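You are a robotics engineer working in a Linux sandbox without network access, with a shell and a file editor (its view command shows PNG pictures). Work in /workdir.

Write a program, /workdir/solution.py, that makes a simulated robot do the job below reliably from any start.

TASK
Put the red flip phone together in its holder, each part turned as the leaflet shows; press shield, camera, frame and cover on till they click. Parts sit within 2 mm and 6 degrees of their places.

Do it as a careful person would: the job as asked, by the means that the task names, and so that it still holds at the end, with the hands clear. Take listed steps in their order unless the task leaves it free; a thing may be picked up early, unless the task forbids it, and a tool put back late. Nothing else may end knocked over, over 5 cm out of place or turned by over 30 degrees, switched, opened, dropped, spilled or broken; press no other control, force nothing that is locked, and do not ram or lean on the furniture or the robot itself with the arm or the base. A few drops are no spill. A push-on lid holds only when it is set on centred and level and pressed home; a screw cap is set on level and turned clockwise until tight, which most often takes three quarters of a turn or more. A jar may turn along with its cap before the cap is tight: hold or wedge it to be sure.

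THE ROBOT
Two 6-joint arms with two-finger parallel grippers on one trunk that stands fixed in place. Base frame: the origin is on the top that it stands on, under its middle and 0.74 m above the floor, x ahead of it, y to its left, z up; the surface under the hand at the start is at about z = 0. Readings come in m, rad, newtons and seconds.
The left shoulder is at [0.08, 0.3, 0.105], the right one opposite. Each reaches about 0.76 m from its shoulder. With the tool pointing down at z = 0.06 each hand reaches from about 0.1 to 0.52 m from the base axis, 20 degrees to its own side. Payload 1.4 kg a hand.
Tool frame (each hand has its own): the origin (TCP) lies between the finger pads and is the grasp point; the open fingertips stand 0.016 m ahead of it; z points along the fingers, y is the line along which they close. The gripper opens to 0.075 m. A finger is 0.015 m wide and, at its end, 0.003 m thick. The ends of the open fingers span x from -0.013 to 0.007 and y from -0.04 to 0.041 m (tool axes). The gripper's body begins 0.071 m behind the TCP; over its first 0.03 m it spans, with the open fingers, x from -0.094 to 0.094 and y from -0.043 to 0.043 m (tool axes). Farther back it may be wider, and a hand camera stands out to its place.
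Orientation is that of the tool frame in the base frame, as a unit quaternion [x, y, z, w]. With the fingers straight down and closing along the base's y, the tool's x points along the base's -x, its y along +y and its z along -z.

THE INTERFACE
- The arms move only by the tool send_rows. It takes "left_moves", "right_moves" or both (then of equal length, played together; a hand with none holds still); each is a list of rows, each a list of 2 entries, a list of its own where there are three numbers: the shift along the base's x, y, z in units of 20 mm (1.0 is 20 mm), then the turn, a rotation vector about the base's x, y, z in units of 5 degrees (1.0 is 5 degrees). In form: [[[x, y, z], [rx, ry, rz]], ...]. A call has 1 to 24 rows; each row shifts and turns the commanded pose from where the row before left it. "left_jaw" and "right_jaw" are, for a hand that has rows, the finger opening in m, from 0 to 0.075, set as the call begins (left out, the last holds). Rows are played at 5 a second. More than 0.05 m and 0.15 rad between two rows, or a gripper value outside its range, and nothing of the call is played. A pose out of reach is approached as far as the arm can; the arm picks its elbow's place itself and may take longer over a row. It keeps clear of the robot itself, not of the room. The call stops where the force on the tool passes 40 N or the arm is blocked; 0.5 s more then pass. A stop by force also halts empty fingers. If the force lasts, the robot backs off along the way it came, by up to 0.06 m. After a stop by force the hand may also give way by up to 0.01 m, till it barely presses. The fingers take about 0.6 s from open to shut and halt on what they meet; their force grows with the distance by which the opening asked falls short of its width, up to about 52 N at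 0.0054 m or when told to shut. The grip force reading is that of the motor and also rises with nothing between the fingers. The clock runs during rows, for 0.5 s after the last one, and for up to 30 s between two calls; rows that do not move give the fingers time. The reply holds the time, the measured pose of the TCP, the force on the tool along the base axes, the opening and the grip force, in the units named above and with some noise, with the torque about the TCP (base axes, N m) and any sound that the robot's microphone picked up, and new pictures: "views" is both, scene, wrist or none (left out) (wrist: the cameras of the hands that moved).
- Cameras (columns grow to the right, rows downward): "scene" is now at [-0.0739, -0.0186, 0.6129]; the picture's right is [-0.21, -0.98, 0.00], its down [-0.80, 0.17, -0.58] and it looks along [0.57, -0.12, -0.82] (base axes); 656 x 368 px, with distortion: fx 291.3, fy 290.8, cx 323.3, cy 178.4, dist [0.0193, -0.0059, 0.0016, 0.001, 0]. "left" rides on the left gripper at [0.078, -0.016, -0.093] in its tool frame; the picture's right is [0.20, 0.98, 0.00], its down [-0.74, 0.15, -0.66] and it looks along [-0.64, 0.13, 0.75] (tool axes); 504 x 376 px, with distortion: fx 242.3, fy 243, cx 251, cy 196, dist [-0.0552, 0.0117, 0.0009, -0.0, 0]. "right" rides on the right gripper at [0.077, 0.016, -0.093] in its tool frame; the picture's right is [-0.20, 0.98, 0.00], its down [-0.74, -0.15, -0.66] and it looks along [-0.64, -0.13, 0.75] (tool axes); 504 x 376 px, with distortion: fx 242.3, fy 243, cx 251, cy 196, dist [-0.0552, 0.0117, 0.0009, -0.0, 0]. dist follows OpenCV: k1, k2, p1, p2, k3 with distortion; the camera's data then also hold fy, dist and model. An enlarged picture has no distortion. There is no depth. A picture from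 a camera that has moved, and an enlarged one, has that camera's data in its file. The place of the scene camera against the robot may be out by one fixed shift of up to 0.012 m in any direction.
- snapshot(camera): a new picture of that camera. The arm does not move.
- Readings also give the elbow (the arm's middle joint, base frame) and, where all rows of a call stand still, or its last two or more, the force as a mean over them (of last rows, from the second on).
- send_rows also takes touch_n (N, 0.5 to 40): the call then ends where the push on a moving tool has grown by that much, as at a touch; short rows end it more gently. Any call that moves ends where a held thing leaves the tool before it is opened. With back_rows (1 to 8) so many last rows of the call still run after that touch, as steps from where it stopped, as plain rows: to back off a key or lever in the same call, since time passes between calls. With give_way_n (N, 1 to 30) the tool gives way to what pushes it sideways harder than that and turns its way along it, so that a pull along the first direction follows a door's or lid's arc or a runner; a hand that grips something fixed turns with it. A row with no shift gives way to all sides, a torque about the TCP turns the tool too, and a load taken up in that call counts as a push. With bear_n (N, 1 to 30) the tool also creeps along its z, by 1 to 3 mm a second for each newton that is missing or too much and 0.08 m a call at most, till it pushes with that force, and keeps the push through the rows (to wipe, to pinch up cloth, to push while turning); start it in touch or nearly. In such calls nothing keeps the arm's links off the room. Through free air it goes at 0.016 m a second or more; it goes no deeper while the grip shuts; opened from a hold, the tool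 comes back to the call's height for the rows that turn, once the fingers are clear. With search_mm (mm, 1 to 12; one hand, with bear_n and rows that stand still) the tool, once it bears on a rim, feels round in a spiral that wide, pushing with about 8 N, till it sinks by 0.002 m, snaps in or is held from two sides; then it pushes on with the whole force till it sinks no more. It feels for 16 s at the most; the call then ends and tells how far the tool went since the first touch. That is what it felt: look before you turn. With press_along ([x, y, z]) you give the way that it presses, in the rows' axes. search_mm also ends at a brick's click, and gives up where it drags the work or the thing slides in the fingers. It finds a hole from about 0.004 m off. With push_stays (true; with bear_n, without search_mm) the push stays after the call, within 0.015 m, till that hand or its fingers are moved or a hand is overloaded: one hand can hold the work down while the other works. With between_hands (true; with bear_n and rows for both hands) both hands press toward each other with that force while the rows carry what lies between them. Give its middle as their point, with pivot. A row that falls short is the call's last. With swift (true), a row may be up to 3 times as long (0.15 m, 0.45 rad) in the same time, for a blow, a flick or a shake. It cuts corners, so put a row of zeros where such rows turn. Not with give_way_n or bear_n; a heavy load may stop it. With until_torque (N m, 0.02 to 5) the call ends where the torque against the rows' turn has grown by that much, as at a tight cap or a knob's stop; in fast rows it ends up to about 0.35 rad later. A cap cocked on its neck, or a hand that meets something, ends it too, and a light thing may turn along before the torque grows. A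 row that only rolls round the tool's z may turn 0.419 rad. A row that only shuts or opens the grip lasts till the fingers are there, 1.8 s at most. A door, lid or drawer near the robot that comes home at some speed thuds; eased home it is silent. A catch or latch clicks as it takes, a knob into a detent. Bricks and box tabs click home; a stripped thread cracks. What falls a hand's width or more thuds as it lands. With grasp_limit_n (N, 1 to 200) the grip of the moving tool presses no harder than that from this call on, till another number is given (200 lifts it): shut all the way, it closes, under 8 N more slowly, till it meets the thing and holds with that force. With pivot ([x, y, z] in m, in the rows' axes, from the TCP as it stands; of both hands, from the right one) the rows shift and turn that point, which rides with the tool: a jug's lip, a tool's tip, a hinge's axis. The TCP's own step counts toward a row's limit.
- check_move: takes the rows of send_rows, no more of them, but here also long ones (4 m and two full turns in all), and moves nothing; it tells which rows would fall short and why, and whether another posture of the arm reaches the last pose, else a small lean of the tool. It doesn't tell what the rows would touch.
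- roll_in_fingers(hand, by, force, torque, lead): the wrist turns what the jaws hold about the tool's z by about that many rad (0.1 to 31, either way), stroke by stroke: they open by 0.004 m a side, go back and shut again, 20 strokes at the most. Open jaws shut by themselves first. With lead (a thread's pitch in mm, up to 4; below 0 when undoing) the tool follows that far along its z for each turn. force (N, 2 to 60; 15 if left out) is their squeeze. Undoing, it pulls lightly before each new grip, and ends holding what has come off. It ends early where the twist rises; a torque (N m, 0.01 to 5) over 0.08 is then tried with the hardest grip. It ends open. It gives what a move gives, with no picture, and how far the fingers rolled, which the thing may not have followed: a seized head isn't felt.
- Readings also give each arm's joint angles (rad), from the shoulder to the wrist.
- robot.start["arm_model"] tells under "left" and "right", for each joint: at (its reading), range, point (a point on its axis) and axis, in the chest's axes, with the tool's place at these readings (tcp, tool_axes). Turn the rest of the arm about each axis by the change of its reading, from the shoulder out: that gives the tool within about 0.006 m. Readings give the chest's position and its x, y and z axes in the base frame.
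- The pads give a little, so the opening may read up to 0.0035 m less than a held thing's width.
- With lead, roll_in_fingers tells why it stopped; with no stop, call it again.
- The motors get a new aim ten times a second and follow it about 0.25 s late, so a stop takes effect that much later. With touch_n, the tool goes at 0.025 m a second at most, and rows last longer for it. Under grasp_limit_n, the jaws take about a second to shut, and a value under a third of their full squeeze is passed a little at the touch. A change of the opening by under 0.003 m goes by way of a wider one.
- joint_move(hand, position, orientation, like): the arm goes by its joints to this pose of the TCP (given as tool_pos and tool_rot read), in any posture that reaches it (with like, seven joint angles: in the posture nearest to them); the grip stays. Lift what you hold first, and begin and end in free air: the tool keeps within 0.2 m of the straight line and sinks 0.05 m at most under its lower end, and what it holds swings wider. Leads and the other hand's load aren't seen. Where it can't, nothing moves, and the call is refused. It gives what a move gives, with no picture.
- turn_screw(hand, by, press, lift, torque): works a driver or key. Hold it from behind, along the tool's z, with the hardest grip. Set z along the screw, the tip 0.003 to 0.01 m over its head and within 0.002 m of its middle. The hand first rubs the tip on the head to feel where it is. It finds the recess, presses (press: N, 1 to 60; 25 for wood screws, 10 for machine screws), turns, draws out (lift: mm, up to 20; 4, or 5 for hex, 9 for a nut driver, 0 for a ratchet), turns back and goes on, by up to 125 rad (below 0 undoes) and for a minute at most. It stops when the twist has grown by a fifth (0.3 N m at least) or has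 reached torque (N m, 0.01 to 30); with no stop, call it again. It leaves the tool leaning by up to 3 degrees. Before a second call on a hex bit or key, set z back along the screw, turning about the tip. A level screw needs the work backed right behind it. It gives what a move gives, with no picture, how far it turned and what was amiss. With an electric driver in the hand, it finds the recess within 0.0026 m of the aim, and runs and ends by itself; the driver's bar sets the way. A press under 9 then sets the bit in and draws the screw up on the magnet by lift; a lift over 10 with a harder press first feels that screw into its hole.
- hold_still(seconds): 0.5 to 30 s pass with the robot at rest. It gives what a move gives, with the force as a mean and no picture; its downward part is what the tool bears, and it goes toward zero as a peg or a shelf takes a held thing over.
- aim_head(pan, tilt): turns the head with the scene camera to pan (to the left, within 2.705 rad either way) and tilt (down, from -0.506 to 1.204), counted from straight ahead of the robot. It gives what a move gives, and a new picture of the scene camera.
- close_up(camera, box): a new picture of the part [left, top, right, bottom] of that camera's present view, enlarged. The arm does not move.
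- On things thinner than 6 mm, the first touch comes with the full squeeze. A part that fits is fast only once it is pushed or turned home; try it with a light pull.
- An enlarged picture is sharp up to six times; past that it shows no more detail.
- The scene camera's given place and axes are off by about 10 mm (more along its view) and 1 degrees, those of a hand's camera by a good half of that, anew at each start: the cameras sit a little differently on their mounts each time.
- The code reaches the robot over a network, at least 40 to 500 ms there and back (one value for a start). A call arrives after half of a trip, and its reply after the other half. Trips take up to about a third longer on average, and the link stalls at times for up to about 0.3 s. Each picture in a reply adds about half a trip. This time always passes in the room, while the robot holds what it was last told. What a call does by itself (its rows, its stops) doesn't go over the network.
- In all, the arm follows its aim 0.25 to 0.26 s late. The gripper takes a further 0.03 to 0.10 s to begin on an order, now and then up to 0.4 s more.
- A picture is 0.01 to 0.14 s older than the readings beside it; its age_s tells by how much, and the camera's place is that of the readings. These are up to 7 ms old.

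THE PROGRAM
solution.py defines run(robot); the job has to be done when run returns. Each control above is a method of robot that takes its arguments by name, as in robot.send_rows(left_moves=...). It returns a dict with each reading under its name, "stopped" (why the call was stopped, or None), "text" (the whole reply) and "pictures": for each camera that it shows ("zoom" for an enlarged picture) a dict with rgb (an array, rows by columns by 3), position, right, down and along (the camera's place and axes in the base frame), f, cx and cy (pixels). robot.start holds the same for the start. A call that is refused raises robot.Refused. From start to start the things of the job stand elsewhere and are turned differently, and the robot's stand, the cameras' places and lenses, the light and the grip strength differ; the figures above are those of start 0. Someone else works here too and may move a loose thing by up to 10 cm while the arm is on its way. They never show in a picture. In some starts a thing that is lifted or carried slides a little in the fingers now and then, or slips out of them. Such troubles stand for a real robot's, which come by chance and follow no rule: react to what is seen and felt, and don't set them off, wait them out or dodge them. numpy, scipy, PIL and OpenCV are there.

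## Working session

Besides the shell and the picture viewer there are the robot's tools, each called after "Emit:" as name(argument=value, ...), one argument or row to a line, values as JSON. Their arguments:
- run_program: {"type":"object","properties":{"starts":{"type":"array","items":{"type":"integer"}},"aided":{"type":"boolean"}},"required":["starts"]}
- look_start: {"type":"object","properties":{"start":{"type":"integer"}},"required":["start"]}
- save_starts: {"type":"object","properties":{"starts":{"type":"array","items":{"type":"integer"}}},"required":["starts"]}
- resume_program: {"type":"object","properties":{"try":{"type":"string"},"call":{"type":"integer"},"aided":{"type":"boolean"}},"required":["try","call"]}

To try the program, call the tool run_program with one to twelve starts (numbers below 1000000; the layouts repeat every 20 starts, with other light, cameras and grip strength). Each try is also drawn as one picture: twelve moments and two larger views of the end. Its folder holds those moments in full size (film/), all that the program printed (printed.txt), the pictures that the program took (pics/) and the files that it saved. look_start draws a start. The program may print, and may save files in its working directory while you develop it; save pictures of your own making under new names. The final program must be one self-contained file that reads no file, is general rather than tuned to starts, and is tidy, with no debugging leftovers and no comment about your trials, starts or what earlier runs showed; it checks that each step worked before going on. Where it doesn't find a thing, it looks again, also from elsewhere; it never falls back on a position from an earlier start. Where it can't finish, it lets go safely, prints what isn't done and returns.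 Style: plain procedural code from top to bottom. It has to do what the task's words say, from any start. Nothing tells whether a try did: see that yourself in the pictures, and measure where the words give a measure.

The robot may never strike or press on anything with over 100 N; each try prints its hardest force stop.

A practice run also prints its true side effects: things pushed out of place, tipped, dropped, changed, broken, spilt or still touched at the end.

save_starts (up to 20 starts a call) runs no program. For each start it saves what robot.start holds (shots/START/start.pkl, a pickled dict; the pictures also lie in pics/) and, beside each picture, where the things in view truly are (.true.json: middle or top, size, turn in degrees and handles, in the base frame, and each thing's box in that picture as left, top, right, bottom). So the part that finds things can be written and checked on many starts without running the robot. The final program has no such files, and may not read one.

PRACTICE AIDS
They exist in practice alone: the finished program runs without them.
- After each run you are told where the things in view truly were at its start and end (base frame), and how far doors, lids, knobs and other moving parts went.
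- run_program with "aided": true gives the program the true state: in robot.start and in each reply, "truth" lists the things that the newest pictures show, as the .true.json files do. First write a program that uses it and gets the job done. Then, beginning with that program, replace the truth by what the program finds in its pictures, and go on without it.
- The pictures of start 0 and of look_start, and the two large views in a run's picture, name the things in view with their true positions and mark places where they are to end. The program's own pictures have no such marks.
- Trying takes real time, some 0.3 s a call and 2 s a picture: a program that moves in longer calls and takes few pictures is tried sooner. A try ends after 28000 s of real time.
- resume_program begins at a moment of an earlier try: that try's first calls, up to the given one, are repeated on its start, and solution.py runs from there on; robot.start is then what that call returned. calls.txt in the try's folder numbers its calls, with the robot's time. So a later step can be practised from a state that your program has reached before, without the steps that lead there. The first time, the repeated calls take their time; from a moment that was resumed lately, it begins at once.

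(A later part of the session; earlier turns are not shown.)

```bash
cd /workdir && wc -l src/*.py && cat src/60_look.py
```

```text
   69 src/10_geom.py
   87 src/20_shapes.py
  131 src/30_models.py
  175 src/40_vision.py
  178 src/50_arm.py
  134 src/60_look.py
  630 src/70_work.py
 1404 total
# ---------------------------------------------------------------- looking


def close_up(robot, camera, lens, directions):
    """An enlarged view that takes in these directions (x/z and y/z in the camera's axes)."""
    square = np.minimum(np.sum(directions ** 2, 1, keepdims=True), 2)
    uv = lens["f"] * directions * (1 + lens["dist"][0] * square + lens["dist"][1] * square ** 2)
    size = np.array(lens["rgb"].shape[1::-1])
    low = np.clip(uv.min(0) + [lens["cx"], lens["cy"]], 0, size - 40)
    high = np.clip(uv.max(0) + [lens["cx"], lens["cy"]], low + 40, size)
    return as_view(robot.close_up(camera=camera, box=[int(v) for v in (*low, *high)])["pictures"]["zoom"])


def photograph(arm, points, margin):
    """A hand camera's view of these points and of a margin round them."""
    camera = arm["hand"] @ arm["eye"]
    points = apply(inv(camera), points)
    points = np.vstack([points + [x, y, 0] for x in (-margin, margin) for y in (-margin, margin)])
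    view = close_up(arm["robot"], arm["name"], arm["lens"], points[:, :2] / np.maximum(points[:, 2:], 1))
    return dict(view, camera=camera)


def look(arm, thing, guess, margin):
    """A hand camera's view of a thing, with the fingers masked."""
    view = photograph(arm, apply(guess, thing["corners"]), margin)
    for side in (1, -1):
        for sections in zip(FINGER, FINGER[1:]):
            hull = [[x, side * (arm["opening"] / 2 + y), z]
                    for z, x0, x1, thickness in sections for x in (x0, x1) for y in (0.5, thickness)]
            hide(view, apply(inv(arm["eye"]), hull), 0.3)
    return view


def level(arm, T):
    """Takes a thing just seen as level, which corrects the hand's skew. Gives the thing's new pose."""
    righting = Rotation.from_rotvec(np.cross(T[:3, 2], [0, 0, 1])).as_matrix()
    relative = inv(arm["hand"]) @ T
    arm["skew"], arm["hand"] = righting @ arm["skew"], turned(arm["hand"], righting)
    return arm["hand"] @ relative


def along_sight(arm, T, point, normal):
    """A pose slid along the hand camera's line of sight into a plane. A small thing's size hardly tells its distance."""
    ray = T[:3, 3] - (arm["hand"] @ arm["eye"])[:3, 3]
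    return shifted(T, ray * ((point - T[:3, 3]) @ normal) / (ray @ normal))


def parking(arm, x=270, y=360, yaw=0):
    return pose(x, arm["side"] * y, 115, arm["side"] * yaw)


def see_fingertips(arm, guess, reach):
    """Seeks both open fingertips within so many mm of a guess. Gives their pose and the share of edges that agree."""
    edges = mirrored(moved(fingertip_shape(), pose(y=37.5)), 1)
    views, hits, results = [], [], []
    for side in (1, -1):
        tip = make_thing((0, 0, 0), [moved(edges[side * edges[:, 1] > 0], pose(y=-37.5 * side))])
        views.append(photograph(arm, [apply(guess, [0, 37.5 * side, 0])], reach + 6))
        hits.append([T[:3, 3] for _, T in search(views[-1], tip, guess @ pose(y=37.5 * side), reach, [0], 0.25, 4)])
    eye = views[0]["camera"][:3, 3]
    for a in hits[0]:
        for b in hits[1]:
            shift = eye + ((a + b) / 2 - eye) * 75 / np.linalg.norm(a - b) - guess[:3, 3]
            results.append(fit(views, make_thing((0, 0, 0), [edges]), shifted(guess, shift), spread(3, 3, 0.05, 1), 1)[:2])
    return max(results, key=lambda result: result[1])


def find_fingertips(arm):
    """Measures where the camera truly sits against the open fingertips."""
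    nominal = pose(-0.8, 0, 1.7, pitch=-35) @ pose(yaw=180)
    for x, y, yaw in ((250, 300, -80), (220, 250, -50), (300, 300, -100), (300, 200, 0), (220, 200, 40), (350, 250, -60)):
        travel(arm, parking(arm, x, y, yaw), opening=75)
        T, _ = see_fingertips(arm, arm["hand"] @ nominal @ pose(3), 24)
        T, share = see_fingertips(arm, T, 8)
        if share > 0.7:
            arm["eye"] = nominal @ inv(T) @ arm["hand"] @ arm["eye"]
            return
    raise Mishap(f"the {arm['name']} camera does not find its fingertips")


def survey(robot):
    """One sharp view of the whole work place, stitched from enlarged pictures of the scene camera."""
    lens = robot.aim_head(pan=0.0, tilt=1.0)["pictures"]["scene"]
    whole = dict(as_view(lens), image=np.zeros((720, 1900, 3), np.float32), hidden=np.zeros((720, 1900), np.uint8),
                 f=1100.0, centre=np.array([950.0, 290.0]))
    for left in (0, 633, 1266):
        for top in (0, 358):
            corners = np.array([[left + u, top + v] for u in (-3, 637) for v in (-3, 365)])
            tile = close_up(robot, "scene", lens, (corners - whole["centre"]) / whole["f"])
            scale = whole["f"] / tile["f"]
            warp = np.c_[scale * np.eye(2), whole["centre"] - scale * tile["centre"]]
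            cv2.warpAffine(tile["image"], warp, (1900, 720), whole["image"], cv2.INTER_LINEAR, cv2.BORDER_TRANSPARENT)
    return whole


def spot(view, thing, height):
    """The likeliest (score, pose) pairs for a thing in the survey, the best first."""
    longest = max(thing["size"])
    cell = np.clip(longest / 45, 0.9, 3)
    turns = np.arange(0, 360, np.clip(round(300 / longest), 2, 10))
    found = [hit for y in (-375, -225, -75, 75, 225, 375)
             for hit in search(view, thing, pose(300, y, height), (240, 78), turns, cell)]
    closer = [turn + half for turn in (-3, -1.5, 0, 1.5, 3) for half in (0, 180)]
    return sorted((search(view, thing, T, 6, closer, max(cell / 2, 0.7))[0] for _, T in found), key=lambda hit: -hit[0])


def laden(rest, parts, origin=np.eye(4)):
    """A rest with parts at their poses on it as one thing, with its axes at a pose on the rest."""
    thing = piled(SHAPES[rest], [(SHAPES[name], T) for name, T in parts.items()])
    return dict(thing, edges=moved(thing["edges"], inv(origin)), boxes=thing["boxes"] - np.tile(origin[:3, 3], 2))


def without(view, thing, T):
    """The view with a thing at pose T masked."""
    view = dict(view, hidden=view["hidden"].copy())
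    hide(view, apply(inv(view["camera"]) @ T, thing["corners"]), 0.6)
    return view


def sight(view, thing, guess, turns):
    """Fits a thing whose pose is only roughly known."""
    cell = np.clip(max(thing["size"]) / 60, 0.6, 1.8)
    hits = [search(view, thing, shifted(guess, (0, 0, z)), 45, turns, cell)[0] for z in (-21, -14, -7, 0, 7, 14)]
    return max((fit([view], thing, T, spread(10, 10, 4, 5), 3.5 * cell) for _, T in hits), key=lambda result: result[1])


def track(views, thing, guess, deviation, turns=(-2, 0, 2)):
    """Fits a thing whose pose is known to a few mm."""
    cell = np.clip(max(thing["size"]) / 80, 0.4, 1.2)
    found = search(views[-1], thing, guess, 10, turns, cell)[0][1]
    results = [fit(views, thing, T, deviation, reach * cell) for T, reach in ((guess, 2), (found, 2), (found, 5))]
    return results[np.argmax([result[1] for result in results] + np.array([0.04, 0, 0]))]
```

```bash
cd /workdir && cat src/70_work.py
```

```text
# ---------------------------------------------------------------- the parts, in the leaflet's order
# base, seat: what a part sits on, and where. grip: x and z of the fingertips on it. squeeze: in N.
# Heights over the seat: rim, where the fingertips have to stop; lip, where the part lands if it is off.
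# press: x of the place where it is pressed, for a part that clicks.

PARTS = {
    "housing": dict(base="holder", seat=pose(0, 0, 10), grip=(-3, 3), squeeze=25, rim=0, lip=2),
    "key mat": dict(base="housing", seat=pose(-14, 0, 7.5), grip=(-4, 0.8), squeeze=10, rim=8.2, lip=4),
    "board": dict(base="housing", seat=pose(0, 0, 11.5), grip=(-4, -1.3), squeeze=10, rim=1.5, lip=1.5),
    "shield": dict(base="board", seat=pose(22, 6, 1), grip=(-4.5, 1.3), squeeze=12, rim=0, lip=1.4, press=-1),
    "camera": dict(base="board", seat=pose(40, -13, 1.6), grip=(-4, 2.8), squeeze=12, rim=1.4, lip=1.4, press=-1),
    "sim": dict(base="board", seat=pose(-31, 0, 1), grip=(-4, -1), squeeze=6, rim=2.1, lip=2.1),
    "frame": dict(base="housing", seat=pose(0, 0, 11.15), grip=(0, 2.5), squeeze=25, rim=0, lip=1.85, press=10),
    "ringer": dict(base="frame", seat=pose(35.05, 9.57, 5.1), grip=(-3.5, 2.1), squeeze=12, rim=3.9, lip=3.9),
    "battery": dict(base="frame", seat=pose(-20.15, 0, 2.3), grip=(-4, 2.8), squeeze=15, rim=6.6, lip=6.6),
    "cover": dict(base="frame", seat=pose(0, 0, 6.55), grip=(-4, 0.9), squeeze=15, rim=0, lip=2.4, press=0),
}
CARRY = 56  # height of the fingertips between places
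STANCES = (270, 360), (200, 250), (120, 520)  # where the hands wait while the scene camera looks


def seat_of(job, name):
    """A part's place in the holder's axes."""
    return job["seated"][PARTS[name]["base"]] @ PARTS[name]["seat"]


def lodge(job, name, T):
    """Notes a part as seated at a pose in the holder's axes, as far as the play of its seat allows."""
    play = 0.15 if "press" in PARTS[name] else 0.6
    limit = play * np.array([1, 1, 0, 0, 0, 2.4 / SHAPES[name]["size"][0]])
    seat = seat_of(job, name)
    job["seated"][name] = seat @ from_twist(np.clip(to_twist(inv(seat) @ T), -limit, limit))


def latched(arm, name):
    return "press" in PARTS[name] and clicked(arm)


def forget_sounds(job):
    for arm in job["arms"]:
        job["popped"] |= "pop" in arm["sounds"]
        arm["sounds"] = []


def at_height(T, height):
    return shifted(T, (0, 0, height - T[2, 3]))


def flat(T):
    return pose(*T[:3, 3], yaw_of(T))


def is_large(thing):
    """Whether one picture of the thing tells how far off it is and how it is tilted."""
    return max(thing["size"]) > 40


def yaw_play(name):
    """By how many degrees a fit may turn a part: the round ringer keeps whatever turn it has."""
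    return 0.01 if name == "ringer" else 6


def turns_for(name, limit):
    return [0] if name == "ringer" else range(-limit, limit + 1, 3)


def gap(name, off):
    """By how much the worst corner of a part is off to a side, with the part's pose in the axes of its seat."""
    corners = SHAPES[name]["corners"][::2] * (name != "ringer")
    return np.abs(apply(off, corners) - corners)[:, :2].max()


# ---------------------------------------------------------------- choosing an arm


def grasp_of(name, lean, turn):
    """The hand's pose in a part's axes."""
    x, z = PARTS[name]["grip"]
    return pose(yaw=turn) @ pose(x, 0, z, 0, -lean)


def reaches(arm, hand):
    return arm["side"] * hand[1, 3] > -170 and all(joints_for(arm, at_height(hand, z))[1] > 7.5 for z in (5, 45))


def choose_grasp(arms, name, places, turn=0):
    """The arm that holds a part most easily at all these poses, and its grasp; or None."""
    choices = []
    for arm in arms:
        for lean in range(4, 39, 2):
            grasp = grasp_of(name, lean, turn)
            if all(reaches(arm, flat(T) @ grasp) for T in places):
                choices.append((lean - arm["side"] * places[0][1, 3] / 15, arm, grasp))
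                break
    return min(choices, key=lambda choice: choice[0])[1:] if choices else None


def plan_grasp(job, arms, name, T):
    """An arm and a grasp that take a part to its seat, else such as can at least move it; or None."""
    return (choose_grasp(arms, name, [T, job["holder"] @ seat_of(job, name)])
            or choose_grasp(arms, name, [T], 180) or choose_grasp(arms, name, [T]))


def park(arm, stance=STANCES[0]):
    if np.linalg.norm(step_between(arm["hand"], parking(arm, *stance))[:3]) > 20:
        rise(arm, CARRY)
        travel(arm, parking(arm, *stance))


def call_arm(job, arm):
    job["arm"] = arm
    for other in job["arms"]:
        if other is not arm:
            park(other)
    rise(arm, CARRY)


# ---------------------------------------------------------------- fetching a part


def waiting(job, rest):
    """The parts that belong on a rest and are not yet in the phone, with their poses on it."""
    return {name: pose(0, y, REST_HEIGHT) for name, y in RESTS[rest].items() if name not in job["seated"]}


def look_around(job, stance):
    """Surveys the work place, and notes where the rests hold their parts."""
    for arm in job["arms"]:
        park(arm, stance)
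    job["survey"] = survey(job["robot"])
    for rest in RESTS:
        if waiting(job, rest):
            score, T = spot(job["survey"], laden(rest, waiting(job, rest)), 0)[0]
            note("rest", score, T)
            if score > 0.5:
                job["places"].update({name: T @ place for name, place in waiting(job, rest).items()})


def find_holder(job):
    """Finds the holder in a survey, and then with each hand's camera."""
    thing = SHAPES["holder"]
    yellow_block = dict(thing, edges=thing["edges"][thing["edges"][:, 6] == YELLOW[0]])
    for stance in STANCES:
        look_around(job, stance)
        score, T = spot(job["survey"], thing, 0)[0]
        note("holder", score, T)
        if score < 0.5:
            continue
        job["holder"] = search(job["survey"], yellow_block, T, 3, [0, 180], 0.8)[0][1]
        for arm in job["arms"]:
            call_arm(job, arm)
            travel(arm, job["holder"] @ pose(10, 0, CARRY + 10))
            T, share, _ = sight(look(arm, thing, job["holder"], 45), thing, job["holder"], range(-8, 9, 2))
            note("holder " + arm["name"], share, T)
            if share > 0.5:
                arm["holder"] = level(arm, T)
        if all("holder" in arm for arm in job["arms"]):
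            return
    raise Mishap("the holder is nowhere to be seen")


def leads(job, name):
    """Poses at which a part may lie: where it was last known to be, then where new surveys show its like."""
    last = job["places"].get(name)
    if last is not None:
        yield last
    for stance in STANCES:
        look_around(job, stance)
        hits = spot(job["survey"], SHAPES[name], 6)
        for score, T in hits[:2]:
            note("lead", score, T)
            if score > max(0.5, hits[0][0] - 0.1):
                yield T if last is None else same_way(name, T, last)


def same_way(name, T, before):
    """Of the poses in which a symmetric part looks alike, the one that is turned least from before."""
    period = {"shield": 180, "camera": 90, "ringer": 1}.get(name, 360)
    return T @ pose(yaw=period * round(wrap(yaw_of(before) - yaw_of(T)) / period))


def on_its_rest(job, view, name, guess):
    """A part's pose, and the laden rest in the part's axes, if the view shows it lying there; else None."""
    for rest in RESTS:
        parts = waiting(job, rest)
        if name in parts:
            place = sight(view, laden(rest, parts, parts[name]), guess, range(-6, 7, 2))[0]
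            under = place @ inv(parts[name])
            outline_share = fit([view], SHAPES[rest], under, spread(0.1, 0.1, 0.1, 0.1), 0.7)[1]
            T, share, _ = track([view], SHAPES[name], place, spread(3, 0.003, 0.003, yaw_play(name)), turns_for(name, 12))
            note("on rest", share, inv(place) @ T, outline_share)
            if outline_share > 0.4 and share > 0.55:
                parts[name] = inv(under) @ T
                return T, laden(rest, parts, parts[name])
    return None


def recognise(job, arm, name, guess):
    """Looks for a part under the hand. Gives its pose and the thing to steer by, or None."""
    thing = SHAPES[name]
    view = look(arm, thing, guess, 45)
    found = on_its_rest(job, view, name, guess)
    if found:
        return level(arm, found[0]), found[1]
    T, share, _ = sight(view, thing, guess, turns_for(name, 18 if is_large(thing) else 48))
    note("alone", share, T)
    if share > 0.4:
        T, share, _ = track([look(arm, thing, T, 9)], thing, T, spread(5, 5, 10, yaw_play(name)), turns_for(name, 3))
        note("closer", share, T)
    return (T, thing) if share > 0.55 else None


def fetch(job, name):
    """Finds a part and picks it up. After a miss it takes hold elsewhere, with another opening."""
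    length, width, _ = SHAPES[name]["size"]
    aside = (0, -0.2, 0.2)[job["misses"] % 3] * length * is_large(SHAPES[name])
    for guess in leads(job, name):
        plan = plan_grasp(job, job["arms"], name, guess)
        if plan:
            arm, grasp = plan
            call_arm(job, arm)
            travel(arm, at_height(flat(guess) @ grasp, CARRY), opening=75)
            seen = recognise(job, arm, name, guess)
            if seen:
                job["places"][name] = seen[0]
                better = choose_grasp([arm], name, [seen[0], job["holder"] @ seat_of(job, name)])
                if better and abs(yaw_of(grasp)) < 90:
                    grasp = better[1]
                note("grasp " + arm["name"], 0, grasp)
                send(arm, [STILL], width + ((18, 10) if is_large(seen[1]) else (10, 6))[job["misses"] % 2])
                job["misses"] += 1
                pick_up(job, arm, name, seen[1], pose(aside) @ grasp)
                job["misses"] -= 1
                return
    raise Mishap(f"the {name} is not to be found within reach")


def see_lying(arm, name, T, ground):
    """Measures a part anew that lies under the hand, together with its ground."""
    thing, alone = SHAPES[name], ground is SHAPES[name]
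    view = look(arm, thing, T, 12 if alone or is_large(thing) else 30)
    T, share, _ = track([view], ground, T, spread(5, 5, 1, min(2, yaw_play(name)) if alone else 2))
    if share < 0.45:
        raise Mishap(f"the {name} is no longer where it was")
    return T if alone else level(arm, T)


def steer(job, arm, name, ground, goal, tolerance, bias):
    """Brings the hand to a pose in a lying part's axes, or as far down toward it as it gets."""
    for tries in range(14):
        T = job["places"][name]
        error = step_between(arm["hand"], within_reach(arm, T @ goal))
        note("pick", goal[2, 3], error, arm=arm)
        own = np.r_[error[:3] @ T[:3, :3], np.degrees(error[3:]) @ T[:3, :3]]
        if arm["push"] > TOUCH and tries > 1:
            own[2] = max(own[2], 0)
        if (np.abs(own) < np.multiply(tolerance, 1 + tries / 12)).all():
            return
        correct(arm, error)
        job["places"][name] = shifted(see_lying(arm, name, shifted(T, -bias), ground), bias)
    raise Mishap(f"the fingers do not get round the {name}")


def pick_up(job, arm, name, ground, grasp):
    """Steers the open fingers down round a part, shuts them and lifts it.

    Beside a small part that lies alone they first feel for the ground. They sink by about 1 mm as they shut.
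    """
    _, width, height = SHAPES[name]["size"]
    bias = np.zeros(3)
    steer(job, arm, name, ground, pose(z=height + 7) @ grasp, [3, 2.5, 4, 2, 2, 3], bias)
    if not is_large(ground):
        steer(job, arm, name, ground, at_height(grasp, 2), [2.5, 2, 1.5, 2, 2, 3], bias)
        gone = bear_down(arm, TOUCH, 9)
        T = see_lying(arm, name, job["places"][name], ground)
        if arm["push"] >= TOUCH:
            bias = (along_sight(arm, T, arm["hand"][:3, 3], T[:3, 2]) - T)[:3, 3]
            bias *= np.linalg.norm(bias) < 5
        note("bias", gone, np.r_[bias, 0, 0, 0], arm=arm)
        settle(arm, upward(gone))
        job["places"][name] = shifted(see_lying(arm, name, T, ground), bias)
    steer(job, arm, name, ground, pose(z=0.9) @ grasp, [1.5, 1.2, 0.5, 0.7, 1, 1.5], bias)
    before = arm["hand"]  # note
    send(arm, [STILL] * 5, width - 5, grasp_limit_n=PARTS[name]["squeeze"])
    held = inv(arm["hand"]) @ job["places"][name]
    note("shut", arm["opening"], inv(held), step_between(before, arm["hand"])[2], arm=arm)
    if not holds(arm, name):
        raise Mishap(f"the fingers have not shut on the {name}")
    job["held"], job["offers"] = shifted(held, (0, -held[1, 3], 0)), 0
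    forget_sounds(job)
    rise(arm, CARRY)
    see_held(job, arm, name)


def holds(arm, name):
    return -3.5 < arm["opening"] - SHAPES[name]["size"][1] < 1.5


def see_held(job, arm, name):
    """Measures how the part sits in the hand. It may have slid or swung in the fingers."""
    thing = SHAPES[name]
    for margin, swings in ((7, [0]), (22, [0, -15, 15, -30, 30])):
        if not holds(arm, name):
            break
        view = look(arm, thing, arm["hand"] @ job["held"], margin)
        T, share, _ = max((track([view], thing, arm["hand"] @ pose(pitch=swing) @ job["held"], spread(2, 3, 6, yaw_play(name)),
                                 turns_for(name, 3)) for swing in swings), key=lambda result: result[1])
        note("raw", share, inv(T) @ arm["hand"], arm["opening"])
        if share > (0.55 if len(swings) == 1 else 0.4):
            job["held"] = inv(arm["hand"]) @ T
            return
    raise Mishap(f"the {name} is not in the hand as it was")


def free_places(job, name):
    """Places on the bare mat for a part, the best first: roomy, and near to where it came from."""
    view, origin = job["survey"], job["places"][name]
    grid = np.stack(np.broadcast_arrays(np.arange(60, 520, 4)[:, None], np.arange(-480, 480, 4), 0), -1)
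    top = sample(cv2.GaussianBlur(view["image"], (0, 0), 2), pixels(view, apply(inv(view["camera"]), grid)))
    blueness = (top[..., 2] - top[..., 0]) / top.sum(2).clip(1)
    bare = blueness > np.percentile(blueness, [25, 85]).mean()
    shown = search(view, SHAPES[name], at_height(origin, 0), 30, [-4, 0, 4], 1.5)[0][1]
    bare |= (np.abs(apply(inv(shown), grid)[..., :2]) < np.array(SHAPES[name]["size"][:2]) / 2 + 14).all(2)
    room = 4 * cv2.distanceTransform(cv2.medianBlur(np.pad(bare, 3).astype(np.uint8), 5), cv2.DIST_L2, 5)[3:-3, 3:-3]
    merit = np.minimum(room, 85) - 0.05 * np.linalg.norm(grid - shown[:3, 3], axis=2)
    for centre, radius in [(arm["points"][0], 195) for arm in job["arms"]] + [(place, 50) for place in job["shunned"]]:
        merit[np.linalg.norm((grid - centre)[..., :2], axis=2) < radius] = -np.inf
    best = np.argsort(-merit[::4, ::4].ravel())[:150]
    return grid[::4, ::4].reshape(-1, 3)[best] + origin[:3, 3] - shown[:3, 3]


def put_down(job, arm, name):
    """Lays the held part on the mat, turned so that it can be taken from there to its seat."""
    for place in free_places(job, name):
        for yaw in sorted(range(-150, 151, 15), key=abs):
            T = pose(*place, yaw)
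            if reaches(arm, T @ inv(job["held"])) and all(
                    choose_grasp(job["arms"], name, [T @ pose(yaw=play)]) for play in (-12, 12)):
                note("put down", 0, T)
                job["shunned"].append(place)
                travel(arm, at_height(T @ inv(job["held"]), CARRY), pace=GENTLE)
                settle(arm, step_between(arm["hand"], at_height(T, 10) @ inv(job["held"])))
                bear_down(arm, TOUCH + 2, 28)
                let_go(job, arm, name)
                job["shunned"].pop()
                return
    raise Mishap(f"there is no room to put the {name} down")


def let_go(job, arm, name):
    if not latched(arm, name):
        ease_off(arm)
    job["places"][name], job["held"] = flat(arm["hand"] @ job["held"]), None
    send(arm, [STILL] * 3, SHAPES[name]["size"][1] + 6)
    rise(arm, CARRY)


# ---------------------------------------------------------------- fitting a part


def assembly(job, name, off):
    """The holder with the parts seated so far. A part that lies loose in it, off its seat, only hides what is under it."""
    parts = [(SHAPES[other], T) for other, T in job["seated"].items() if other != "holder"]
    if off is not None:
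        size = np.add(SHAPES[name]["size"], [2, 2, 1])
        parts.append((make_thing(size, [np.zeros((0, 11))], [box(0, 0, *size)]), seat_of(job, name) @ off))
    return piled(SHAPES["holder"], parts)


def see_phone(job, arm, name, off=None):
    """Measures the holder against the hand and the seated parts against the holder. Gives the pose of a part's seat.

    That part is in the hand, or lies at a pose off its seat.
    """
    rigid, results = assembly(job, name, off), []
    loose = dict(rigid, play=[0.3] + [0.08] * (len(job["seated"]) - 1))
    for margin in (10, 30):
        view = look(arm, SHAPES["holder"], arm["holder"], margin)
        if off is None:
            view = without(view, SHAPES[name], arm["hand"] @ job["held"])
        if results:
            T = sight(view, rigid, arm["holder"], range(-8, 9, 2))[0]
        else:
            T = track([view], rigid, arm["holder"], spread(5, 5, 1, 2))[0]
        results.append(fit([view], loose, T, spread(5, 5, 1, 2), 1.4))
        if results[-1][1] > 0.55:
            break
    T, share, slides = max(results, key=lambda result: result[1])
    if share < 0.4:
        raise Mishap("the holder is not in sight")
    slides = [pose(x, y, 0, np.degrees(turn)) for x, y, turn in slides]
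    arm["holder"] = level(arm, T) @ slides[0]
    for other, slide in zip(PARTS, slides[1:]):
        lodge(job, other, inv(slides[0]) @ slide @ job["seated"][other])
    return arm["holder"] @ seat_of(job, name)


def set_in(job, arm, name):
    """Carries the held part over its seat, lowers it again and again till it has landed true, and lets go."""
    part = PARTS[name]
    travel(arm, at_height(arm["holder"] @ seat_of(job, name) @ inv(job["held"]), CARRY), pace=GENTLE)
    home = 0.4 if "press" in part else part["lip"] - 1.1
    landings = pushes = 0
    for tries in range(32):
        see_held(job, arm, name)
        seat = see_phone(job, arm, name)
        off = inv(seat) @ arm["hand"] @ job["held"]
        tips = apply(inv(job["held"]), [[x, y * arm["opening"] / 2, 0] for x in (0, 14) for y in (-1, 1)])
        lowest = max(part["rim"] - tips[:, 2].min(), 0)
        height, error = off[2, 3], gap(name, off)
        note("set", lowest, off, error, arm=arm)
        sunk = height < part["lip"] - 1.1 and error < 1.2
        true = lowest - 2.3 < height < max(lowest, part["lip"]) + 0.8 and error < 0.3 + 0.025 * landings
        may_sink = lowest < part["lip"] - 1.2 and pushes < 3
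        if latched(arm, name) or (height < home and error < 1.2) or ((true or sunk) and not may_sink):
            return let_go(job, arm, name)
        if may_sink and (sunk or height < part["lip"] + 1.5 and error < 0.55):
            gone = bear_down(arm, 15, 9) if "press" in part else bear_down(arm, TOUCH, 4)
            pushes += 1
            off = inv(see_phone(job, arm, name)) @ arm["hand"] @ job["held"]
            note("pushed", gone, off, gap(name, off), arm=arm)
            if latched(arm, name) or off[2, 3] < home and gap(name, off) < 1.2:
                return let_go(job, arm, name)
            settle(arm, upward(gone))
            continue
        aim = inv(seat) @ within_reach(arm, seat @ inv(job["held"])) @ job["held"]
        aim[:3, 3] = 0
        near = tries > 0 and error < 3 and tilt_of(inv(aim) @ off) < 1.5 + 0.2 * tries and height < 18
        landings += near
        correct(arm, step_between(arm["hand"], seat @ at_height(aim, lowest - 1.2 if near else 13) @ inv(job["held"])))
    raise Mishap(f"the {name} does not come to its seat")


def inspect(job, arm, name):
    """Looks at a part in the phone from two sides. Gives its pose in the axes of its seat, or None."""
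    thing, views = SHAPES[name], []
    for yaw in (-60, 0):
        travel(arm, at_height(arm["holder"] @ seat_of(job, name) @ pose(yaw=arm["side"] * yaw), CARRY), opening=75)
        seat = see_phone(job, arm, name, np.eye(4))
        view = look(arm, thing, seat, 12)
        holder = fit([view], assembly(job, name, np.eye(4)), arm["holder"], spread(0.2, 0.2, 0.05, 0.05), 1)[0]
        views.append(dict(view, camera=inv(holder @ seat_of(job, name)) @ view["camera"]))
    off, share, _ = track(views, thing, np.eye(4), spread(5, 5, 8, yaw_play(name)), turns_for(name, 12))
    note("result", share, off, gap(name, off))
    return off if share > 0.45 else None


def touch_down(job, arm, name, off, x, opening=1):
    """Brings the fingertips to just over a part in the phone, at this x on it."""
    point = apply(off, [x, 0, SHAPES[name]["size"][2]])
    seat = arm["holder"] @ seat_of(job, name)
    send(arm, [STILL] * 2, opening)
    height, tolerance = 9, 2.5 if is_large(SHAPES[name]) else 1.2
    for tries in range(12):
        goal = shifted(within_reach(arm, seat @ pose(*point + [0, 0, 25], 0, -15)), (0, 0, height - 25))
        error = step_between(arm["hand"], goal)
        note("touch", height, error, arm=arm)
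        aside = np.abs(error[:2]).max()
        if height < 9 and aside < tolerance + 0.1 * tries and (error[2] > -2.5 or arm["push"] > TOUCH):
            return
        if height == 9 and aside < 3 and error[2] > -6:
            height, error = 1.5, error + upward(-7.5)
        correct(arm, error)
        seat = see_phone(job, arm, name, off)
    raise Mishap(f"the fingertips do not get onto the {name}")


def nudge(job, arm, name, off, lead):
    """Slides a part that has caught on a rim toward its seat, with a light touch on its worse end.

    The soft arm has to be led by some mm more than the part is to move. The frame is touched astride its window.
    """
    ends = np.array([[-0.2, 0, 0], [0.2, 0, 0]]) * SHAPES[name]["size"][0] * is_large(SHAPES[name])
    ways = ends - apply(off, ends)
    worse = np.argmax(np.abs(ways[:, 1]))
    touch_down(job, arm, name, off, ends[worse, 0], 39 if name == "frame" else 1)
    way = ways[worse, :2] + lead * np.clip(2 * ways[worse, :2], -1, 1)
    note("nudge", 0, np.r_[way, 0, 0, 0, 0], arm=arm)
    before = arm["hand"]  # note
    send(arm, [STILL] * 4 + straight(np.r_[arm["holder"][:3, :2] @ way, 0, 0, 0], 1.5), bear_n=3, press_along=[0, 0, -1])
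    note("slid", 0, step_between(before, arm["hand"]), arm=arm)
    rise(arm, CARRY)


def press(job, arm, name, off):
    """Presses a part till it clicks; a long one on after that, so that it is down at both ends."""
    touch_down(job, arm, name, off, PARTS[name]["press"])
    bear_down(arm, 10 if clicked(arm) else 20, 28)
    if is_large(SHAPES[name]):
        bear_down(arm, 24, 24)
    note("press", clicked(arm), inv(arm["holder"] @ seat_of(job, name)) @ arm["hand"], arm=arm)
    rise(arm, CARRY + 10)


def bed_in(job, arm, name):
    """Gets a part that lies in the phone fully into its seat. Tells whether that could be done.

    A click may go unheard, so a part also counts as latched if it stays down after a full press.
    """
    part, thing = PARTS[name], SHAPES[name]
    nudges, pressed = 0, False
    while (off := inspect(job, arm, name)) is not None:
        job["places"][name] = arm["holder"] @ seat_of(job, name) @ off
        highest = apply(off, thing["corners"][::2])[:, 2].max()
        near = gap(name, off) < (2.5 if is_large(thing) else 1.6)
        down = near and -1.2 < highest < np.clip(0.6 * part["lip"], 1.1, 1.7) + 0.08 * nudges
        if "press" in part:
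            down &= off[2, 3] < 0.6 + 0.25 * clicked(arm) and (pressed or clicked(arm) and not is_large(thing))
        if down:
            lodge(job, name, seat_of(job, name) @ off)
            return True
        pressed = "press" in part and near and not pressed
        if pressed:
            press(job, arm, name, off)
        elif gap(name, off) < 7 and nudges < 4:
            nudge(job, arm, name, off, 6 + 2.5 * nudges)
            nudges += 1
        else:
            break
    return False


def press_again(job, arm, name):
    """After a pop, presses the latched parts anew that lie open beside or under the part just fitted."""
    for other, part in PARTS.items():
        if other == name:
            break
        if "press" in part and name != "cover" and PARTS[name]["base"] in (other, part["base"]):
            forget_sounds(job)
            press(job, arm, other, np.eye(4))
    forget_sounds(job)
    job["popped"] = False


# ---------------------------------------------------------------- the job


def advance(job, name):
    """Takes the next step with a part, going by where it is now."""
    arm, held = job["arm"], job["held"]
    seat = job["holder"] @ seat_of(job, name)
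    if name in job["seated"]:
        press_again(job, arm, name)
    elif held is None:
        at_seat = name in job["places"] and np.linalg.norm((job["places"][name] - seat)[:2, 3]) < 45
        if not (at_seat and bed_in(job, arm, name)):
            fetch(job, name)
    elif abs(yaw_of(held)) < 90 and job["offers"] < 3:
        job["offers"] += 1
        set_in(job, arm, name)
    else:
        put_down(job, arm, name)


def recover(job, name):
    """After a mishap: notes whether the part is still held, and gets the hand clear."""
    arm = job["arm"]
    send(arm, [STILL] * 2)
    if job["held"] is not None and not holds(arm, name):
        job["places"][name], job["held"] = at_height(flat(arm["hand"] @ job["held"]), 10), None
    if job["held"] is None and arm["opening"] > 3:
        send(arm, [STILL] * 2, max(arm["opening"], SHAPES[name]["size"][1]) + 6)
    rise(arm, CARRY)


def fit_part(job, name):
    job["misses"], upset = 0, False
    for _ in range(24):
        try:
            (recover if upset else advance)(job, name)
            upset = False
        except (Mishap, job["robot"].Refused) as trouble:
            print(f"{name}: {trouble}")
            upset = not upset
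        if name in job["seated"] and not upset:
            forget_sounds(job)
            if not job["popped"]:
                return
    raise Mishap(f"the {name} could not be fitted")


def make_job(robot):
    """What is known of the work.

    places: where loose parts lie. seated: poses in the holder's axes. held: the held part's pose in the hand's axes.
    misses: failed grasps at the present part. offers: tries to set it in since it was grasped.
    """
    arms = [make_arm(robot, name) for name in ("left", "right")]
    return {"robot": robot, "arms": arms, "arm": arms[0], "places": {}, "seated": {"holder": np.eye(4)}, "held": None,
            "misses": 0, "offers": 0, "shunned": [], "popped": False}


def prepare(job):
    for _ in range(3):
        try:
            for arm in job["arms"]:
                find_fingertips(arm)
            return find_holder(job)
        except (Mishap, job["robot"].Refused) as trouble:
            print(trouble)
    raise Mishap("the work place could not be made out")


def clear_hands(job, name):
    """Lays down what is still held, and takes both hands out of the way."""
    for attempt in range(4):
        try:
            if job["held"] is not None and attempt < 2:
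                put_down(job, job["arm"], name)
            elif job["held"] is not None:
                bear_down(job["arm"], TOUCH + 2, 70)
                let_go(job, job["arm"], name)
            for arm in job["arms"]:
                park(arm)
            return
        except (Mishap, job["robot"].Refused) as trouble:
            print(trouble)


def run(robot):
    job, name = make_job(robot), None
    try:
        prepare(job)
        for name in PARTS:
            fit_part(job, name)
    except (Mishap, robot.Refused) as trouble:
        print(trouble)
    clear_hands(job, name)
    undone = [name for name in PARTS if name not in job["seated"]]
    print("Not fitted: " + ", ".join(undone) if undone else "The phone is put together.")
```

```bash
cd /workdir && cat src/10_geom.py src/20_shapes.py src/30_models.py
```

```text
import re

import cv2
import numpy as np
from scipy.spatial.transform import Rotation

# ---------------------------------------------------------------- geometry
# Poses are 4x4 matrices. Lengths are in mm; angles are in degrees, joints and twists in rad.


def pose(x=0.0, y=0.0, z=0.0, yaw=0.0, pitch=0.0, roll=0.0):
    T = np.eye(4)
    T[:3, :3] = Rotation.from_euler("ZYX", [yaw, pitch, roll], degrees=True).as_matrix()
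    T[:3, 3] = x, y, z
    return T


def inv(T):
    return np.linalg.inv(T)


def apply(T, points):
    return np.asarray(points, float) @ T[:3, :3].T + T[:3, 3]


def shifted(T, shift):
    return pose(*shift) @ T


def turned(T, rotation):
    """A pose turned about its own origin by a rotation matrix in base axes."""
    T = T.copy()
    T[:3, :3] = rotation @ T[:3, :3]
    return T


def from_twist(twist):
    T = np.eye(4)
    T[:3, :3] = Rotation.from_rotvec(twist[3:]).as_matrix()
    T[:3, 3] = twist[:3]
    return T


def to_twist(T):
    return np.r_[T[:3, 3], Rotation.from_matrix(T[:3, :3]).as_rotvec()]


def step_between(A, B):
    """Shift and rotation vector, in base axes, that lead from pose A to pose B."""
    return np.r_[B[:3, 3] - A[:3, 3], Rotation.from_matrix(B[:3, :3] @ A[:3, :3].T).as_rotvec()]


def yaw_of(T):
    return np.degrees(np.arctan2(-T[0, 1], T[1, 1]))


def tilt_of(T):
    return np.degrees(np.arccos(np.clip(T[2, 2], -1, 1)))


def wrap(angle):
    return (angle + 180) % 360 - 180


def spread(xy, z, tilt, yaw):
    """Standard deviations of a pose, as a twist in the thing's own axes."""
    return np.r_[xy, xy, z, np.radians([tilt, tilt, yaw])]


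# ---------------------------------------------------------------- what the things look like
# A thing is a table of edge points: place, outward normal, tone, side, layer in a pile.
# The tone weighs the colours so that the inside of an outline is the brighter side.
# Thing axes: x toward the phone's hinge, y to the left, z up from the thing's underside.

LIGHT = (0.4, 0.4, 0.2)
DARK = (-0.33, -0.34, -0.33)
BLACK = (0.0, -0.3, -0.8)
RED = (1.0, -0.6, -0.3)
BLUE = (-0.9, 0.0, 0.6)
GREEN = (-0.8, 0.3, -0.3)
YELLOW = (0.6, 0.3, -0.9)
WARM = (0.9, 0.1, -0.5)
ALL, NEAR, FAR = 0, 1, -1  # an edge shows always, or only where its wall faces to / from the camera


def rectangle(x, y, length, width, radius=0.0):
    corners = []
    for k, (sx, sy) in enumerate([(1, 1), (-1, 1), (-1, -1), (1, -1)]):
        for a in np.radians(90 * k + np.linspace(0, 90, 5 if radius else 1)):
            corners.append([x + sx * (length / 2 - radius) + radius * np.cos(a),
                            y + sy * (width / 2 - radius) + radius * np.sin(a)])
    return np.array(corners)


def line(a, b, z, tone, side=ALL, step=1.5):
    """Edge points from a to b, with the inside on the left."""
    a, b = np.array(a, float), np.array(b, float)
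    length = np.linalg.norm(b - a)
    count = int(length / step + 0.5)
    dx, dy = (b - a) / length
    return np.array([[*(a + (b - a) * (k + 0.75) / (count + 0.5)), z, dy, -dx, 0, *tone, side, 0]
                     for k in range(count)]).reshape(-1, 11)


def outline(corners, z, tone, side=ALL, step=1.5):
    return np.vstack([line(a, b, z, tone, side, step) for a, b in zip(corners, np.roll(corners, -1, 0))])


def circle(x, y, radius, z, tone, side=ALL, count=12):
    return np.array([[x + radius * np.cos(a), y + radius * np.sin(a), z, np.cos(a), np.sin(a), 0, *tone, side, 0]
                     for a in np.linspace(0, 2 * np.pi, count, endpoint=False)])


def block(corners, bottom, top, tone, step=1.5):
    """The silhouette of an upright prism."""
    return np.vstack([outline(corners, bottom, tone, NEAR, step), outline(corners, top, tone, FAR, step)])


def mirrored(edges, axis):
    other = edges.copy()
    other[:, [axis, axis + 3]] *= -1
    return np.vstack([edges, other])


def moved(edges, T):
    return np.c_[apply(T, edges[:, :3]), edges[:, 3:6] @ T[:3, :3].T, edges[:, 6:]]


def wall(a, b, bottom, top, tone):
    """The silhouette of one side of an upright prism."""
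    return np.vstack([line(a, b, bottom, tone, NEAR, 1), line(a, b, top, tone, FAR, 1)])


def box(x, y, length, width, top):
    """A solid that hides what lies behind it, but not its own edges."""
    return [x - length / 2 + 0.15, y - width / 2 + 0.15, 0, x + length / 2 - 0.15, y + width / 2 - 0.15, top - 0.15]


def make_thing(size, edges, boxes=()):
    length, width, height = size
    corners = [[x * length / 2, y * width / 2, z] for x in (-1, 1) for y in (-1, 1) for z in (0, height)]
    return {"size": size, "corners": np.array(corners), "edges": np.vstack(edges),
            "boxes": np.reshape(boxes, (-1, 6)), "play": []}


def piled(base, parts):
    """One thing made of a base and of the (thing, pose) pairs that lie on it, from the bottom up."""
    edges, boxes = base["edges"], base["boxes"]
    for layer, (thing, T) in enumerate(parts, 1):
        local = apply(inv(T), edges[:, :3])
        covered = (np.abs(local[:, :2]) < np.array(thing["size"][:2]) / 2 + 0.2).all(1) & (local[:, 2] > -3)
        edges = np.vstack([edges[~covered], moved(thing["edges"], T) + layer * np.eye(11)[10]])
        boxes = np.vstack([boxes, thing["boxes"] + np.tile(T[:3, 3], 2)])
    return dict(base, edges=edges, boxes=boxes)


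def holder_shape():
    bracket = np.vstack([
        wall((58.5, 15.45), (58.5, 31.5), 10, 16.9, DARK), wall((58.5, 31.5), (42.4, 31.5), 10, 16.9, DARK),
        wall((42.4, 31.5), (42.4, 28.5), 10, 16.9, DARK), wall((55.5, 15.45), (58.5, 15.45), 10, 16.9, DARK),
        line((42.4, 26.5), (52.5, 26.5), 10, DARK, NEAR, 1), line((53.5, 25.5), (53.5, 15.45), 10, DARK, NEAR, 1)])
    steel = (0.7, 0, -0.7)
    plate = block(rectangle(0.2, 0, 134, 83, 3.9), 5.85, 9.65, steel, 2.5)
    tab = block(rectangle(0, 50, 23.4, 27.7), 1.95, 2.65, steel)
    return make_thing((117, 63, 22), [
        mirrored(mirrored(bracket, 0), 1),
        wall((-58.45, 7.9), (-58.45, -7.9), 10, 17.1, YELLOW),
        mirrored(wall((-55.45, 7.9), (-58.45, 7.9), 10, 17.1, YELLOW), 1),
        plate[np.abs(plate[:, 0]) > 17], mirrored(tab[tab[:, 1] > 47], 1)],
        [solid for x in (-1, 1) for y in (-1, 1)
         for solid in (box(50.45 * x, 29 * y, 16.1, 5, 16.9), box(56 * x, 23.5 * y, 5, 16, 16.9))])


def housing_shape():
    dull, bright = (-1, 0, 0), (1, 0, 0)
    pocket, inner, outer = rectangle(-14, 0, 67, 43), rectangle(0, 0, 101.1, 47, 2), rectangle(0, 0, 103.5, 49.65, 2)
    body = rectangle(0, 0, 106, 52, 4)
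    sides = np.vstack([block(body, 7.1, 11.6, RED), outline(body, 0, BLACK, NEAR)])
    return make_thing((106, 52, 13), [
        sides[(sides[:, 0] > -50) | (np.abs(sides[:, 1]) > 11) | (sides[:, 9] == FAR)],
        *[outline(rectangle(-41.55 + 11.01 * i, 13.13 * j, 9.29, 11.32), 10, dull, step=2.5)
          for i in range(4) for j in (-1, 0, 1)],
        outline(rectangle(8.05, 0, 17.92, 37.56), 10, dull), outline(rectangle(44.1, 0, 5.17, 14.16), 11.58, (0, 1, 0)),
        outline(pocket, 11.5, dull, FAR, 3), outline(pocket, 10, bright, FAR, 3),
        outline(inner, 12.95, dull, FAR, 3), outline(inner, 11.5, bright, FAR, 3),
        outline(outer, 12.95, bright, NEAR, 3), outline(outer, 11.4, dull, NEAR, 3)],
        [box(0, 0, 106, 52, 10), box(56, 0, 6, 30, 13), box(-51.15, 0, 1.2, 49, 12.95), box(51.15, 0, 1.2, 49, 12.95),
         box(0, -24.15, 103, 1.3, 12.95), box(0, 24.15, 103, 1.3, 12.95)])


def mat_shape():
    return make_thing((66, 42, 3.7), [
        outline(rectangle(0, 0, 65.75, 41.85, 1), 3.55, (0, 0, 1), FAR),
        *[circle(-27.42 + 11.02 * i, 13.19 * j, 2.1, 3.7, DARK) for i in range(4) for j in (-1, 0, 1)],
        circle(22, 0, 8.29, 3.7, DARK, count=32), circle(22, 0, 3.41, 3.7, LIGHT),
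        mirrored(outline(rectangle(22.18, 15.45, 7.77, 6.23), 3.7, DARK), 1)], [box(0, 0, 65.7, 41.8, 3.55)])


def board_shape():
    plate = rectangle(-6, 0, 11.7, 29.5)
    return make_thing((100, 46, 3), [
        outline(rectangle(0, 0, 100, 46, 2), 1, BLUE), block(rectangle(-31, 0, 28.4, 17.95), 1, 3.1, WARM),
        outline(plate, 2.9, WARM, FAR), outline(plate, 1, (0.5, 0, -0.8), NEAR),
        block(rectangle(22, 6, 16, 20), 1, 2.4, BLACK), outline(rectangle(40, -13, 14.5, 14.5), 3, (1, 0, 0))],
        [box(0, 0, 100, 46, 1)])


def shield_shape():
    can = rectangle(0, 0, 18.55, 22.55)
    return make_thing((19, 23, 3), [
        outline(can, 2.94, YELLOW, FAR, 0.8), outline(can, 0, YELLOW, NEAR, 2),
        *[circle(5 * i, 7 * j, 0.56, 3.18, DARK, count=8) for i in (-1, 1) for j in (-1, 0, 1)]],
        [box(0, 0, 18.5, 22.5, 2.94)])


def camera_shape():
    return make_thing((11, 11, 6), [
        block(rectangle(0, 0, 10.81, 10.81), 0, 4.24, DARK, 0.6),
        circle(0, 0, 2.39, 5.8, LIGHT, count=24), circle(0, 0, 1.48, 5.8, DARK, count=16)], [box(0, 0, 10.8, 10.8, 4.24)])


def sim_shape():
    card = np.array([[12.6, 7.6], [-12.6, 7.6], [-12.6, -7.6], [9.5, -7.6], [12.6, -4.45]])
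    return make_thing((25, 15, 0.8), [
        outline(card, 0.8, LIGHT, step=1), outline(rectangle(-8.39, 0, 6.94, 14.04), 0.8, GREEN, step=0.7)])


def frame_shape():
    window = (0, 0.3, 0.8)
    return make_thing((106, 52, 9), [
        outline(rectangle(0, 0, 106, 52, 3.5), 0, BLACK, NEAR), outline(rectangle(0, 0, 106.7, 51.7, 3.5), 7.1, BLACK, FAR),
        outline(rectangle(14.02, 0, 9.23, 30.3), 9.27, LIGHT),
        *[mirrored(circle(x, 21.09, 1.26, 9.22, WARM), 1) for x in (14.02, -47.04)],
        block(rectangle(-20.05, 0, 50.6, 35.04), 8.82, 5.41, window), block(rectangle(39.95, -13, 14.2, 14.2), 9.25, 4.53, window),
        circle(35.03, 9.57, 10.49, 9.04, DARK, FAR, 32), circle(35.03, 9.57, 10.49, 5.02, LIGHT, FAR, 32)],
        [box(0, -21.8, 106, 8.4, 6.7), box(0, 21.8, 106, 8.4, 6.7), box(-49.8, 0, 6.4, 52, 6.7),
         box(50.2, 0, 5.6, 52, 6.7), box(15, 0, 19, 49, 9)])


def ringer_shape():
    return make_thing((20, 20, 4), [
        circle(0, 0, 8.23, 4, DARK, count=48), circle(0, 0, 3.67, 4, (1, 0, -1), count=32),
        circle(0, 0, 10.08, 3.7, DARK, FAR, 24)], [box(0, 0, 15, 15, 3.7)])


def battery_shape():
    return make_thing((50, 34, 5.7), [
        block(rectangle(0, 0, 50, 34, 1), 0.47, 5.48, (0.8, -0.1, -0.8)),
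        outline(rectangle(21.6, 0, 5.27, 32.56), 5.7, (0, 0, 1))], [box(0, 0, 50, 34, 5.48)])


def cover_shape():
    return make_thing((106, 52, 4), [
        outline(rectangle(0, 0, 106, 52, 3.8), 3.6, RED), circle(40.13, -12.96, 3.84, 4, (-1, 0.6, 0.3), NEAR, 24),
        *[outline(rectangle(35.17 + 2.54 * k, 9.61, 1.02, (14, 13.1, 8.1)[abs(k)]), 4, (-1, 0, 0))
          for k in range(-2, 3)]], [box(0, 0, 106, 52, 3.6)])


def rest_shape(length, width):
    return make_thing((length, width, 13), [block(rectangle(0, 0, length, width, 5.6), 2.57, 3.64, WARM, 2)])


SHAPES = {"holder": holder_shape(), "wide rest": rest_shape(120.2, 222.4), "narrow rest": rest_shape(60, 240),
          "housing": housing_shape(), "key mat": mat_shape(), "board": board_shape(), "shield": shield_shape(),
          "camera": camera_shape(), "sim": sim_shape(), "frame": frame_shape(), "ringer": ringer_shape(),
          "battery": battery_shape(), "cover": cover_shape()}

# Where along its rest a part is laid out.
RESTS = {"wide rest": {"key mat": -80.2, "board": 0, "cover": 84.3},
         "narrow rest": {"shield": 103.9, "camera": 55.5, "sim": 10.3, "ringer": -39.9, "battery": -99.2}}
REST_HEIGHT = 13


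def fingertip_shape():
    """The left fingertip's outline as its camera sees it: x toward the tip, y out from the pad."""
    tone = (-0.2, -0.4, -0.6)
    corners = [(-0.11, 1.15), (0, 1.5), (-0.04, 2), (-0.19, 2.45), (-0.6, 2.95), (-1.1, 3.22), (-3, 3.8)]
    edges = np.vstack([line(a, b, 0, tone, step=0.15) for a, b in zip(corners, corners[1:])])
    edges[:, 2] = np.interp(edges[:, 0], [-3, -1.1, -0.6], [3.13, 0.39, 0])
    return np.vstack([edges, line((-0.48, 0.2), (-0.48, 0.75), 0, tone, step=0.15),
                      line((-3, 0), (-0.7, 0), 0, tone, step=0.25)])


# Sections through a finger in the hand's axes: height, x from, x to, thickness.
FINGER = [(1.7, -0.8, 11, 3.2), (41, -10, 19, 7), (82, -19, 37, 21)]
```

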